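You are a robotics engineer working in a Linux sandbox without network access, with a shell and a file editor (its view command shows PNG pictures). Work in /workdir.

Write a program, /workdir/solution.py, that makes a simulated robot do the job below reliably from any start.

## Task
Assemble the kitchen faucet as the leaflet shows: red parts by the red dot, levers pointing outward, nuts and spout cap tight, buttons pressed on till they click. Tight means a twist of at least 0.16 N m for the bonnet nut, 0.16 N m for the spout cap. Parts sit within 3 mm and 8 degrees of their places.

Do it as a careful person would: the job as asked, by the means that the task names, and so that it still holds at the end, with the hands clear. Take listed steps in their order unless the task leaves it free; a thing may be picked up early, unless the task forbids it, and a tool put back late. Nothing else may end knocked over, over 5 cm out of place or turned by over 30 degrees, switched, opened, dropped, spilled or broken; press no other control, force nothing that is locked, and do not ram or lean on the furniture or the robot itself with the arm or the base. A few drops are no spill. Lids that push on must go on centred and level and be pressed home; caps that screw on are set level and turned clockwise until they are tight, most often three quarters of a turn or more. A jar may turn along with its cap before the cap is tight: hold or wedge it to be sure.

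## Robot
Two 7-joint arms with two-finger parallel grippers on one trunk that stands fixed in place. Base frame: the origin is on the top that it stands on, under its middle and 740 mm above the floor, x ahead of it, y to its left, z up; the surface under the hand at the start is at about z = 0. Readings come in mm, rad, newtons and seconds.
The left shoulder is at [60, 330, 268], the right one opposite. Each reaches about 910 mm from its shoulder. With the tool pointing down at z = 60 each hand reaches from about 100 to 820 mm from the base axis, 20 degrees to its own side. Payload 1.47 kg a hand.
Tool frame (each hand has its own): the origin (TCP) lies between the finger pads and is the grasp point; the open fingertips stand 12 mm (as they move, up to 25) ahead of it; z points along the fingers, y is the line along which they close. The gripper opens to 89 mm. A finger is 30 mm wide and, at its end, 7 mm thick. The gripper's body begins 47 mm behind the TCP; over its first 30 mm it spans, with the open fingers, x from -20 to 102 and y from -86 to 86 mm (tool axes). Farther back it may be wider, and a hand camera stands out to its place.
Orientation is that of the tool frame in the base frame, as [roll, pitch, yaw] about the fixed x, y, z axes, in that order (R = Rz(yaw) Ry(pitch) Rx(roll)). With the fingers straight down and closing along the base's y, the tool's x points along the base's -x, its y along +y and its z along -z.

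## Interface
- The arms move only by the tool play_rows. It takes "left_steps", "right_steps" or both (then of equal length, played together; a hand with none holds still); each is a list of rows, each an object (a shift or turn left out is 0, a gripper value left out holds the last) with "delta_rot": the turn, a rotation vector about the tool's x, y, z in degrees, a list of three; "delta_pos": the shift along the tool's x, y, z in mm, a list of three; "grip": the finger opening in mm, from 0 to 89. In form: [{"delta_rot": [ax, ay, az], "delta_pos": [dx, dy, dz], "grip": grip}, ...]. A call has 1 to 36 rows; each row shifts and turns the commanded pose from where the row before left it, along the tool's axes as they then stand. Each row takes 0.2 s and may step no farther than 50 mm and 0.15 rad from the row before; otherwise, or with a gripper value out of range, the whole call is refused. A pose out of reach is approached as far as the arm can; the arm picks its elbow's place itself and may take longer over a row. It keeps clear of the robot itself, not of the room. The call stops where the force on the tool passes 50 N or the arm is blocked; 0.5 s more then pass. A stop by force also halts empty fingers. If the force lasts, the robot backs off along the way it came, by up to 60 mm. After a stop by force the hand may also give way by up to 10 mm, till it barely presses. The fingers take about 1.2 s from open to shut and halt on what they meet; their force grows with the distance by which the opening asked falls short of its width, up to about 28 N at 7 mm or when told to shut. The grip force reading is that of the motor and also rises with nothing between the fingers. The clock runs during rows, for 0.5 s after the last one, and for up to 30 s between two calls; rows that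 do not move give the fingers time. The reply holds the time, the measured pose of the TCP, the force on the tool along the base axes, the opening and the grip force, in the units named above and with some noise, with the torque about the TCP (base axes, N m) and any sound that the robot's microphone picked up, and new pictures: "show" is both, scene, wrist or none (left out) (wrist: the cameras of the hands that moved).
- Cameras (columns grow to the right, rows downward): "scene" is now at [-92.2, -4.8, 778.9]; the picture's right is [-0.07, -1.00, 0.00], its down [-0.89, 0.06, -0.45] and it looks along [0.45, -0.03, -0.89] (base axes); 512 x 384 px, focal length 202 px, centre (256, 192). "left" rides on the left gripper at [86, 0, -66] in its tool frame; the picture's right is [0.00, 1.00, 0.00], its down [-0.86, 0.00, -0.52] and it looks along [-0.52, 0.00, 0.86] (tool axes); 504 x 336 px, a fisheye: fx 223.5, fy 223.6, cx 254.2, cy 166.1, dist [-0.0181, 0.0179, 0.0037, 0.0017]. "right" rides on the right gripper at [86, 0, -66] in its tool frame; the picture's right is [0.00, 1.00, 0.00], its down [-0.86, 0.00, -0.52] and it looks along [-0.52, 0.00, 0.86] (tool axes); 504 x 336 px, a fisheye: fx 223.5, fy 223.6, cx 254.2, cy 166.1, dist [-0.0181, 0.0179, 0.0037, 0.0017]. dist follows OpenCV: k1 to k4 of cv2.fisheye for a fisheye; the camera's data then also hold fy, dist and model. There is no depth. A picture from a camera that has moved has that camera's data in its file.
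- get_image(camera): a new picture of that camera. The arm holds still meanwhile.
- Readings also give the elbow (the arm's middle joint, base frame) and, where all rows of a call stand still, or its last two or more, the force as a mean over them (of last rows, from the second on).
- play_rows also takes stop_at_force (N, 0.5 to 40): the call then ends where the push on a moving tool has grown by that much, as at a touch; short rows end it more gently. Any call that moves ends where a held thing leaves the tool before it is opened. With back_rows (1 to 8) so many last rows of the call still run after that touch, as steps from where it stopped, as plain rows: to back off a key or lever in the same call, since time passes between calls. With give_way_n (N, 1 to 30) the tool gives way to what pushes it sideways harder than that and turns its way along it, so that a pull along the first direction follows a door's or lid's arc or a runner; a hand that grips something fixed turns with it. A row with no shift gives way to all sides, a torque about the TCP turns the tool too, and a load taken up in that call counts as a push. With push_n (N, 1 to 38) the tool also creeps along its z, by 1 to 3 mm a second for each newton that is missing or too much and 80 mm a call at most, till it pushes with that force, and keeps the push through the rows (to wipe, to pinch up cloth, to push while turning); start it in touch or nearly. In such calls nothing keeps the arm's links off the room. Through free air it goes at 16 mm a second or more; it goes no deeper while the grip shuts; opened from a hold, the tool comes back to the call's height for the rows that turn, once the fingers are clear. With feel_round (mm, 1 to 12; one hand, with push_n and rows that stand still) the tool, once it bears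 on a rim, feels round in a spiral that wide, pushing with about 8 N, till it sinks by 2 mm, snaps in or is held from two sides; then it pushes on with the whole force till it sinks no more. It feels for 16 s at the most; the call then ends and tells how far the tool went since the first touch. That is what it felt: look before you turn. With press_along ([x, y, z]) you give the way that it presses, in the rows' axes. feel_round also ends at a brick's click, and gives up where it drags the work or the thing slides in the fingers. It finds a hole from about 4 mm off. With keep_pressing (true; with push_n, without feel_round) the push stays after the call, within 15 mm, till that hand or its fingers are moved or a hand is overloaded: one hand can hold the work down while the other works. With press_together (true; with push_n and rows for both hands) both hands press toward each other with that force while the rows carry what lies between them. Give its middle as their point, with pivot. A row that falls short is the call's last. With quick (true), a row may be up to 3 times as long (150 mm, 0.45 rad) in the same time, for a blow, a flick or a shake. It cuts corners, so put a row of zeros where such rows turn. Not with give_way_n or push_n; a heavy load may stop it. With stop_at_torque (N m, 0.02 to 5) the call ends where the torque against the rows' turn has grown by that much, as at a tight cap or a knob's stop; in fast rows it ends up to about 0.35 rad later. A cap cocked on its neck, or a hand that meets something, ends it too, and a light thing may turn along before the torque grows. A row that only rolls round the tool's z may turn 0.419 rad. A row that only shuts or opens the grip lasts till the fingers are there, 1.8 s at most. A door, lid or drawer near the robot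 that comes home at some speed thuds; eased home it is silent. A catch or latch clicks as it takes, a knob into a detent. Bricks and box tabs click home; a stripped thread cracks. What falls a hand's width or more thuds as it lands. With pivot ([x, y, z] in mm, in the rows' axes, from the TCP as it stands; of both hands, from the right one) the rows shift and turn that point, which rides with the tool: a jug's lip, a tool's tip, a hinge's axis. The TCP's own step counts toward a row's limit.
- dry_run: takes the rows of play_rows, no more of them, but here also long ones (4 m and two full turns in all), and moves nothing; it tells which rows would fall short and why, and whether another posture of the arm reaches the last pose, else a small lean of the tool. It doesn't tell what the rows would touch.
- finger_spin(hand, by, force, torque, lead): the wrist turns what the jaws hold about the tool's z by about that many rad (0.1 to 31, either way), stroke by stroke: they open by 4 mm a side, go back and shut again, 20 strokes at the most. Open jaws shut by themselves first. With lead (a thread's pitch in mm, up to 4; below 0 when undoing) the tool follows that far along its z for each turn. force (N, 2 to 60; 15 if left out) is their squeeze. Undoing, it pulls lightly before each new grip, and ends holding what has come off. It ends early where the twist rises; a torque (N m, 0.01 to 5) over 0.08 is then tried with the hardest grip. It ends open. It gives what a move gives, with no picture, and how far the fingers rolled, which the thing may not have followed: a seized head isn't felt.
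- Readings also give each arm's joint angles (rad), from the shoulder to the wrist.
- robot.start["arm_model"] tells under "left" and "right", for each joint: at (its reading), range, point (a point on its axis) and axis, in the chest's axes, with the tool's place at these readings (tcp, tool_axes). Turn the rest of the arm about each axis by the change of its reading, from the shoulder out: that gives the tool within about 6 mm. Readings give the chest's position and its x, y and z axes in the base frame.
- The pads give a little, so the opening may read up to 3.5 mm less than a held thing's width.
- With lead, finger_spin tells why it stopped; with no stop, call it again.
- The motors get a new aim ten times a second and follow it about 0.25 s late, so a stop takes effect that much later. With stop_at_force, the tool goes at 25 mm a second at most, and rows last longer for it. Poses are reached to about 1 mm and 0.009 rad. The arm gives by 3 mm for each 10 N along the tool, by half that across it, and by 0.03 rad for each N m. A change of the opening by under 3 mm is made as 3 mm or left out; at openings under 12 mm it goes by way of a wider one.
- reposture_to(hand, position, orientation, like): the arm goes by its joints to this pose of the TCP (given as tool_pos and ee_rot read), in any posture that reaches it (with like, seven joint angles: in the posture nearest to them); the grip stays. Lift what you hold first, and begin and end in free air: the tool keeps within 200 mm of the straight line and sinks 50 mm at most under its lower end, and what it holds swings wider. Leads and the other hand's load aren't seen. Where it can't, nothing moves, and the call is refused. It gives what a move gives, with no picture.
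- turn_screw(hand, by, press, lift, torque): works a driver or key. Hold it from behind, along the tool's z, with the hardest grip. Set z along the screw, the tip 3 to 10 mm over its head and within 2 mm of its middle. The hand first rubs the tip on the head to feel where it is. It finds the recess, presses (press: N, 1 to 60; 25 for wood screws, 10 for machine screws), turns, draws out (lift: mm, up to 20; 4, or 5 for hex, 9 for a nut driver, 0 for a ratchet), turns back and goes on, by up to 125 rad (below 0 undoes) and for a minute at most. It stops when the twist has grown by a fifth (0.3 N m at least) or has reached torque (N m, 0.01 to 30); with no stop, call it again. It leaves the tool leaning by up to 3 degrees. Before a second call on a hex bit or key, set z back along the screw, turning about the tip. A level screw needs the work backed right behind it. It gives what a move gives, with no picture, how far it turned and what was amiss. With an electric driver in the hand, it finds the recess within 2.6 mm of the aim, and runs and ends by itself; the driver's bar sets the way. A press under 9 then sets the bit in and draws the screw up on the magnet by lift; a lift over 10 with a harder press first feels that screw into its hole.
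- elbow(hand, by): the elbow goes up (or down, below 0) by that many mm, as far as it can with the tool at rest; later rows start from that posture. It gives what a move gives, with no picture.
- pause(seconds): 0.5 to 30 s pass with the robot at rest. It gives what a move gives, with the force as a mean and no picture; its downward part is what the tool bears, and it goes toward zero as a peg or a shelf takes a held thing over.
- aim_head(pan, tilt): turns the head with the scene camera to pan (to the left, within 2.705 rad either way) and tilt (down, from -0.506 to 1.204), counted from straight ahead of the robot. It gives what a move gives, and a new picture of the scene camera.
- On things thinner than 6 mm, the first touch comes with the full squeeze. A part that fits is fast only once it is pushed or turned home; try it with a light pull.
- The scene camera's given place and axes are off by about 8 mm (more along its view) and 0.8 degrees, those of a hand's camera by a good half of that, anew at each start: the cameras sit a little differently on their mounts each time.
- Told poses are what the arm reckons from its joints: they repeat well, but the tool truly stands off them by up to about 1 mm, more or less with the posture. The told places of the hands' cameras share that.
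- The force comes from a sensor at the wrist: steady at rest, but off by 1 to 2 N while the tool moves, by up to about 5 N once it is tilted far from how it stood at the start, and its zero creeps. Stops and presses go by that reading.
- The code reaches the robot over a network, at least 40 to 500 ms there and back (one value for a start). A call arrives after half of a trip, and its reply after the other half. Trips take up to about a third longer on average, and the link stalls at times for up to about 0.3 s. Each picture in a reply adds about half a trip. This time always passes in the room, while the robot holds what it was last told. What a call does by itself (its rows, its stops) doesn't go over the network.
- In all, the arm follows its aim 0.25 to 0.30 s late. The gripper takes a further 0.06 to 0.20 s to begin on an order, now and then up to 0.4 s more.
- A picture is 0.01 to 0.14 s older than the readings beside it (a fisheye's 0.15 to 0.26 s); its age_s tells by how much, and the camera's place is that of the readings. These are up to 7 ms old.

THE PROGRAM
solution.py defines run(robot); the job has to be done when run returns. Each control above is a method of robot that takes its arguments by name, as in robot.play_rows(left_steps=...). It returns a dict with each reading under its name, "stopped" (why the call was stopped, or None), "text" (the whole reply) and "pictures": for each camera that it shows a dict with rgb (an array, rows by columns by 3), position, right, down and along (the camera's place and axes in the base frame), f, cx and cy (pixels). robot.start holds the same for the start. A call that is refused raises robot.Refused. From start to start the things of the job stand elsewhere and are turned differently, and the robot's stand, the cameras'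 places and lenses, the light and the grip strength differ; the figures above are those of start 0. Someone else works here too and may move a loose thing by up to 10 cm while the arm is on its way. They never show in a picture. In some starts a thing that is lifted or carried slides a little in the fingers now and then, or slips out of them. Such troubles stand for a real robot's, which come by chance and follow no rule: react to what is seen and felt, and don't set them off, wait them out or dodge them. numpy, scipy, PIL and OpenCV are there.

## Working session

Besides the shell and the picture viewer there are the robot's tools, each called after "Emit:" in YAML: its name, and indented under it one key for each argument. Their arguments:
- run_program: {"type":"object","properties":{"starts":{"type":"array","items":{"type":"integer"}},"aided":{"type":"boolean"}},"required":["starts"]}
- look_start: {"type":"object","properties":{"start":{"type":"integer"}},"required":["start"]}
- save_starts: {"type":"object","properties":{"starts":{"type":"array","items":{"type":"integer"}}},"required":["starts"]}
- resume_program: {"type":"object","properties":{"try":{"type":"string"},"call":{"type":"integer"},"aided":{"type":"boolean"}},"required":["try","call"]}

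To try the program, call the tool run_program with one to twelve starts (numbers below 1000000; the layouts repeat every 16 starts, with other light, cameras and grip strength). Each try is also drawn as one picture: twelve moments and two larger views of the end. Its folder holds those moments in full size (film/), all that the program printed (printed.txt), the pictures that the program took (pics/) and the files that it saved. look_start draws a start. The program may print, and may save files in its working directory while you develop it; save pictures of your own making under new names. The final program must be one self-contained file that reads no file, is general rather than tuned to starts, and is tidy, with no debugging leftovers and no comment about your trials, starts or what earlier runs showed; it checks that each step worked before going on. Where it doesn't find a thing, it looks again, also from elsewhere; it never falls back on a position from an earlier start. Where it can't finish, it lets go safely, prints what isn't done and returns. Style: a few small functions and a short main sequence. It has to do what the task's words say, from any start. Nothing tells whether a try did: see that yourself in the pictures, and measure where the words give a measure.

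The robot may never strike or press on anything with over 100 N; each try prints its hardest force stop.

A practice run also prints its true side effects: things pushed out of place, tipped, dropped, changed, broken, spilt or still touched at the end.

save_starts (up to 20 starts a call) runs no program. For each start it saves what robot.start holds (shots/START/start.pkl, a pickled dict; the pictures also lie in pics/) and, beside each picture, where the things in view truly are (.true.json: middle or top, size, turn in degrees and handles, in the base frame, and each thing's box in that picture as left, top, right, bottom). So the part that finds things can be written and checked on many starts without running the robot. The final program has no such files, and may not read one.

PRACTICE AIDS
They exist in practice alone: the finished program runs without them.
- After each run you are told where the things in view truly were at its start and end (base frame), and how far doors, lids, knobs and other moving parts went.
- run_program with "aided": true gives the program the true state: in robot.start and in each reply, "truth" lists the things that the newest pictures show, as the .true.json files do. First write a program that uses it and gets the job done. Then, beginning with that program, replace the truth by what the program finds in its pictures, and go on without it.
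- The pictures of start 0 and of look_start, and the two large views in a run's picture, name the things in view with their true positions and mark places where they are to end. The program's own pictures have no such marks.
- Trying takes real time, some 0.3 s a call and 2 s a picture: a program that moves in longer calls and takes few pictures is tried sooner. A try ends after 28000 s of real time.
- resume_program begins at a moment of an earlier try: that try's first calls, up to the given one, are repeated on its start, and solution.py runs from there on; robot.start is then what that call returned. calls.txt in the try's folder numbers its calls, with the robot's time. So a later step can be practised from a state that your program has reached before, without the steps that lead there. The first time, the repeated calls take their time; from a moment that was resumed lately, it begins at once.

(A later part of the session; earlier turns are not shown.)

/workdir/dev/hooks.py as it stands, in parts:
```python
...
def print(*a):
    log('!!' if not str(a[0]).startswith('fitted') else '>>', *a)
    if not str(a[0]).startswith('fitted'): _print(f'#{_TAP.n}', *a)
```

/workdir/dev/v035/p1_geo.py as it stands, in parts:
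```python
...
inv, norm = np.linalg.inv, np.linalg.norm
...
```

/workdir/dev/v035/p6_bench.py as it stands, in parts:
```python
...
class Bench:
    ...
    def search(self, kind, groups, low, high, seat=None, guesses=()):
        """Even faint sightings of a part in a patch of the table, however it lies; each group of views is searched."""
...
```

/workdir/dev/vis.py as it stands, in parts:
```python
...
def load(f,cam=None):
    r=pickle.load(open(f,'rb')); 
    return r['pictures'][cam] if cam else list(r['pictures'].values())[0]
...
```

View /workdir/dev/ends_036.png

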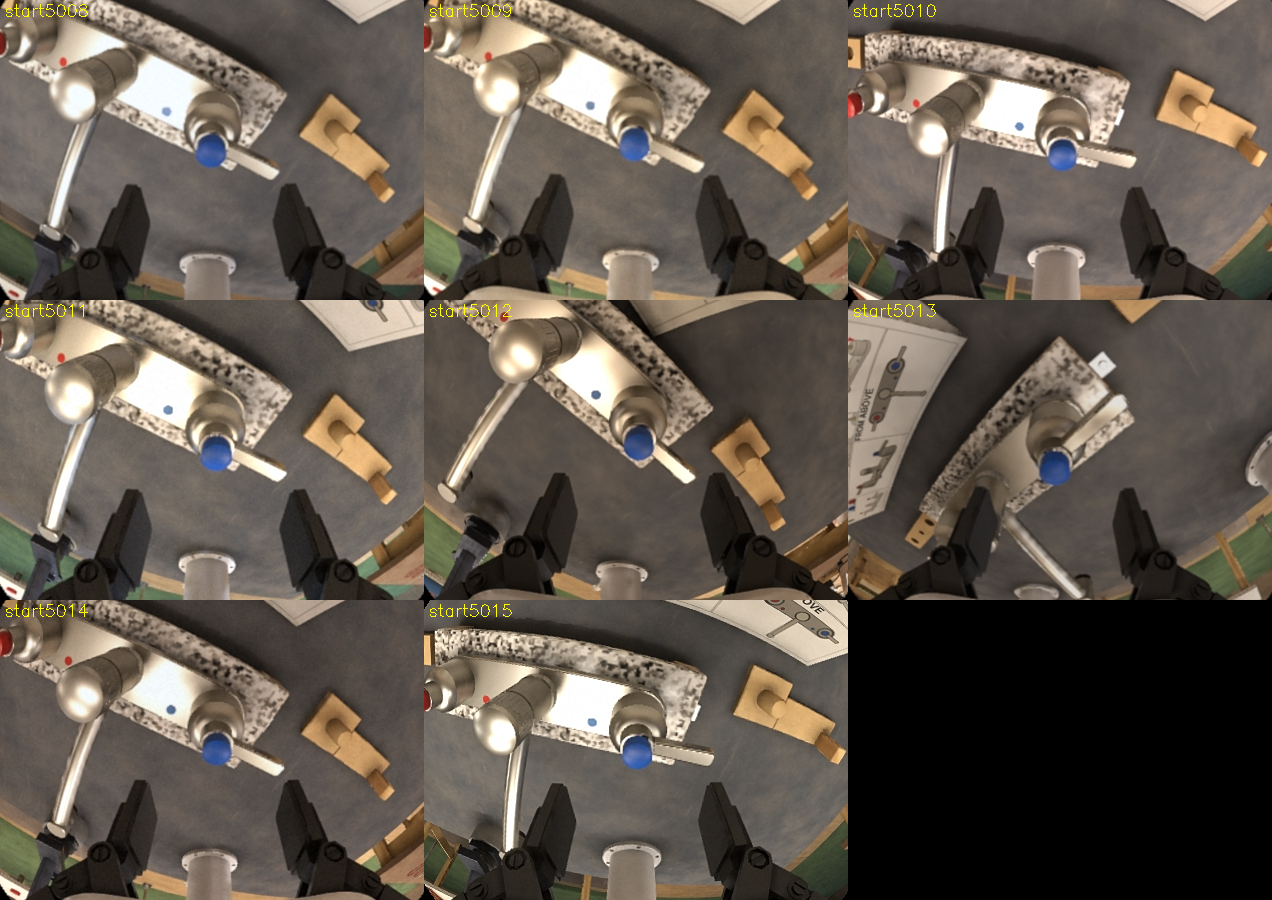

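View /workdir/dev/hid.png

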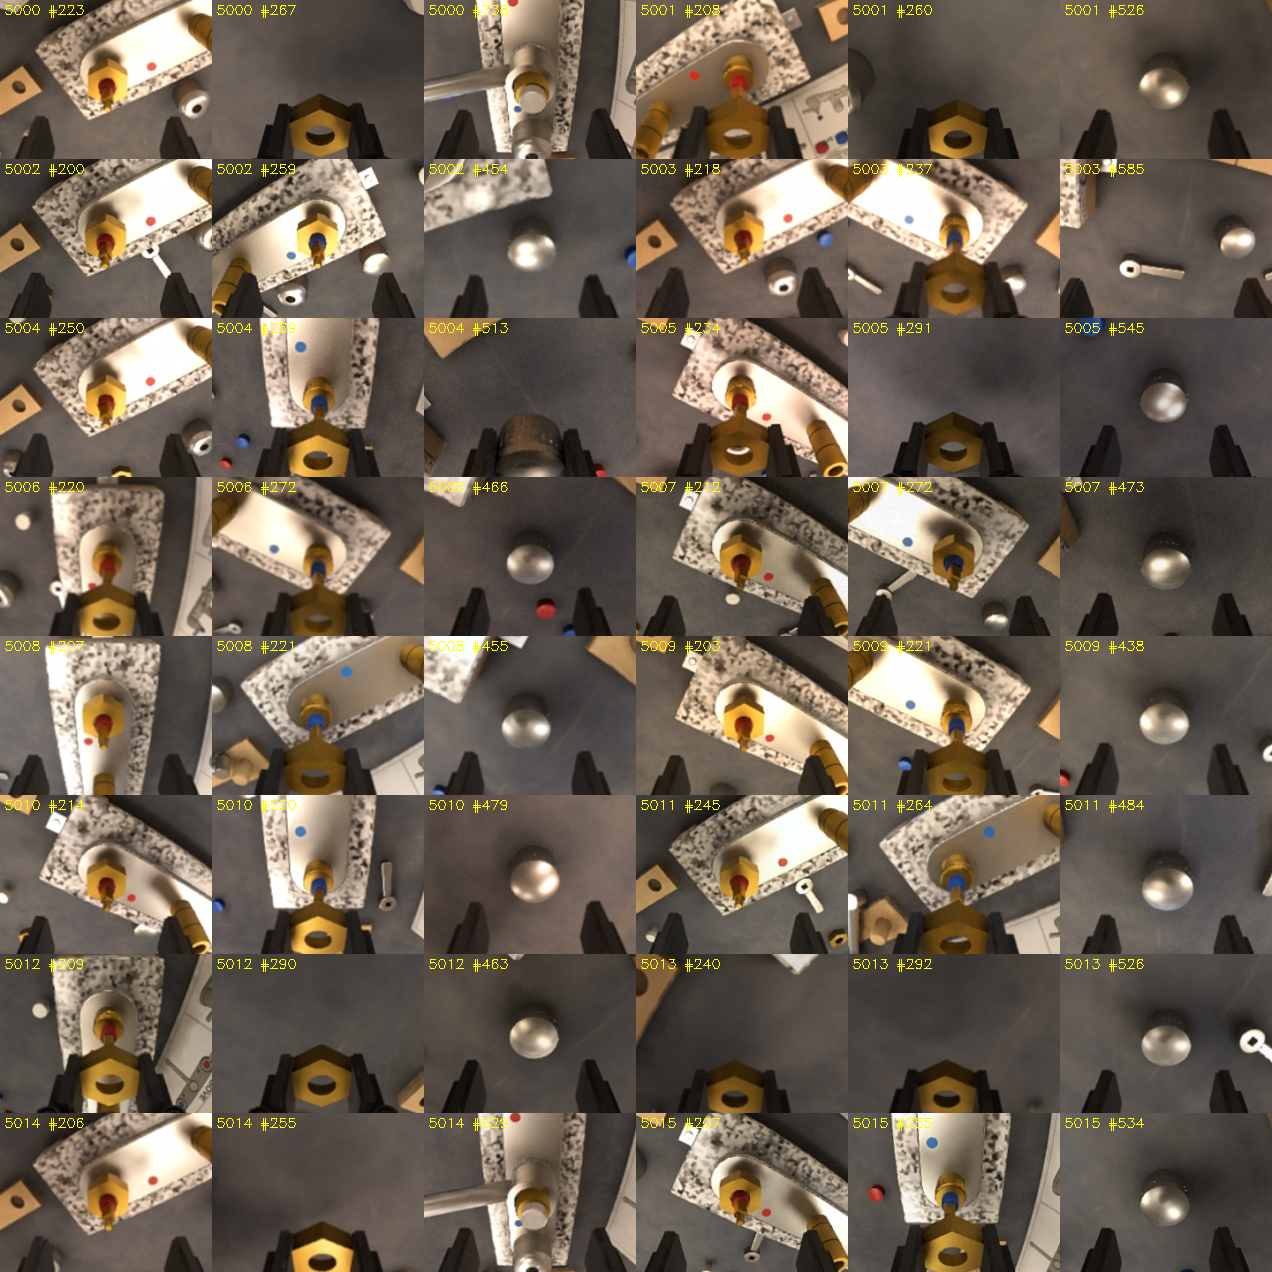

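```bash
cd /workdir; cat runs/036_start5012/pics/463_*.json | head -c 500; echo; cat > dev/hid2.py <<'P'
"""for each try: the picture taken after the ring was let go (open hand over the post, the last one before the spout)"""
import sys,glob,cv2,numpy as np,re,json
POST={0:(400,-50),1:(400,-50),2:(400,-150),3:(400,-50),4:(400,50),5:(400,0),6:(400,-50),7:(400,-150),8:(400,-150),9:(400,-150),10:(400,-50),11:(400,-50),12:(350,-200),13:(300,-100),14:(400,0),15:(400,-150)}
tiles=[]
for d in sorted(glob.glob('/workdir/runs/03[56]_start*')):
    post=np.array(POST[int(d[-4:])%16]); got=[]
    for n,p in sorted((int(re.search(r'(\d+)_\w+\.png',p)[1]),p) for p in glob.glob(d+'/pics/*.png')):
        j=json.load(open(p[:-3]+'json')); r,dn,al,c=(np.array(j[k]) for k in ('right','down','along','position'))
        x=-0.86*dn-0.52*al; z=-0.52*dn+0.86*al; tcp=c-86*x+66*z
        if np.linalg.norm(tcp[:2]-post)<6 and abs(tcp[2]-180)<2.5: got.append((n,p,tcp[2]))
    print(d[-4:],[(g[0],round(g[2])) for g in got])
    n,p,_=got[0]
    im=cv2.resize(cv2.imread(p)[40:280,94:414],(320,240)); cv2.putText(im,f"{d[-4:]} #{n}",(4,14),0,0.45,(0,255,255),1); tiles.append(im)
cv2.imwrite('/workdir/dev/hid.png',np.vstack([np.hstack(tiles[i:i+4]) for i in range(0,len(tiles),4)]))
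P
python3 dev/hid2.py
```

```text
{"position": [367.4, -99.0, 162.7], "right": [0.7079, -0.7063, -0.0009], "down": [-0.6042, -0.6064, 0.5169], "along": [-0.3657, -0.3655, -0.8561], "f": 223.5, "cx": 254.2, "cy": 166.1, "fy": 223.6, "dist": [-0.0181, 0.0179, 0.0037, 0.0017], "model": "fisheye", "age_s": 0.196}
5000 [(694, 180), (715, 179), (738, 179), (760, 182)]
5001 [(399, 180), (513, 180), (536, 182)]
5002 [(362, 181), (412, 179), (441, 180)]
5003 [(386, 181), (440, 179), (564, 180), (602, 181), (604, 182)]
5004 [(410, 181), (495, 181), (516, 182), (518, 182), (520, 181), (522, 182)]
5005 [(402, 181), (424, 180), (532, 178)]
5006 [(377, 181), (393, 178), (399, 181), (455, 180), (475, 182)]
5007 [(346, 181), (374, 180), (462, 179), (482, 181), (484, 182)]
5008 [(387, 180), (441, 180)]
5009 [(372, 181), (396, 181), (427, 179), (447, 182), (449, 182)]
5010 [(348, 180), (374, 181), (466, 180), (488, 181), (490, 182)]
5011 [(393, 182), (413, 180), (473, 179), (493, 182)]
5012 [(423, 179), (448, 178), (472, 182)]
5013 [(403, 181), (425, 180), (516, 180), (535, 182), (537, 181), (539, 182), (542, 182)]
5014 [(552, 182), (577, 180), (629, 179)]
5015 [(429, 180), (524, 178), (544, 182), (546, 181)]
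```

View /workdir/dev/hid.png

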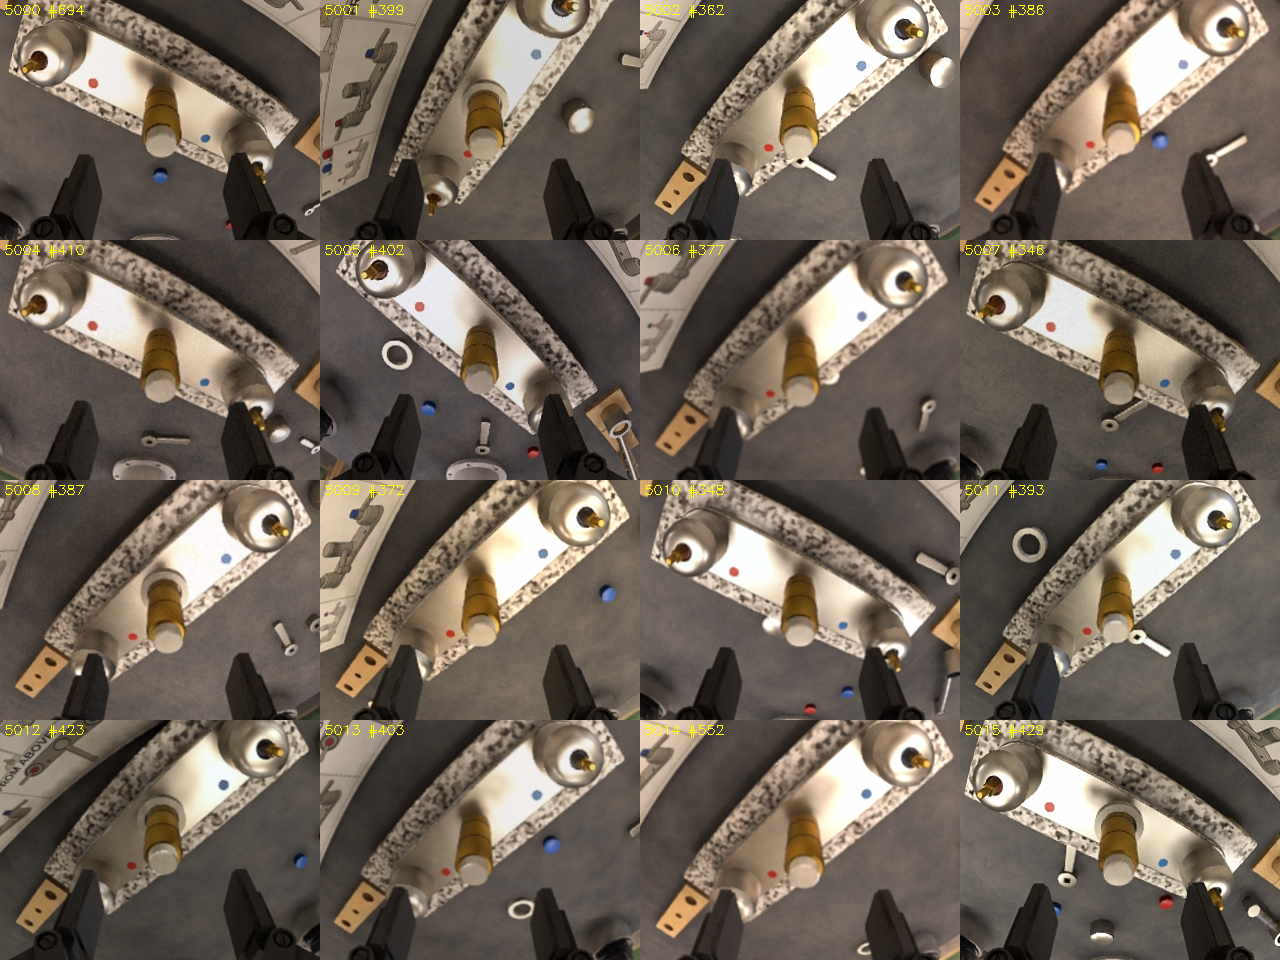

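```bash
cd /workdir; md5sum solution.py runs/03[56]_start*/solution.py | cut -d' ' -f1 | uniq -c; grep -n -E "^(import|from) |open\(|print\(" solution.py; cat runs/03[56]_start*/printed.txt | grep -v "fitted" | sed -E 's/^#[0-9]+ //' | sort | uniq -c; tail -n 8 solution.py
```

```text
     17 f42030657e61912f53cc40c02b9c5a86
2:from collections import namedtuple
3:from copy import copy
4:from functools import lru_cache
5:from heapq import heappop, heappush
6:from itertools import islice, product
8:import cv2
9:import numpy as np
10:from scipy.ndimage import maximum_filter1d
11:from scipy.optimize import least_squares
12:from scipy.spatial import cKDTree
13:from scipy.spatial.transform import Rotation
1620:            print(trouble)
1623:            print(trouble)
1630:        print('fitted:', kind.name)
1643:        print('not done:', ', '.join(kind.name for kind, _ in bench.todo))
      4 the bell has slipped out
      2 the bell is not where it was
      1 the blue button does not go in
      1 the blue button has slipped out
      1 the cap is not where it was
      1 the diverter is not where it was
      1 the fingers have no proper hold on the nut
      1 the lever is not where it was
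      1 the nut has slipped out

def run(robot):
    bench = Bench(robot)
    if persist(bench, explore):
        assemble(bench)
    persist(bench, withdraw)
    if bench.todo:
        print('not done:', ', '.join(kind.name for kind, _ in bench.todo))
```

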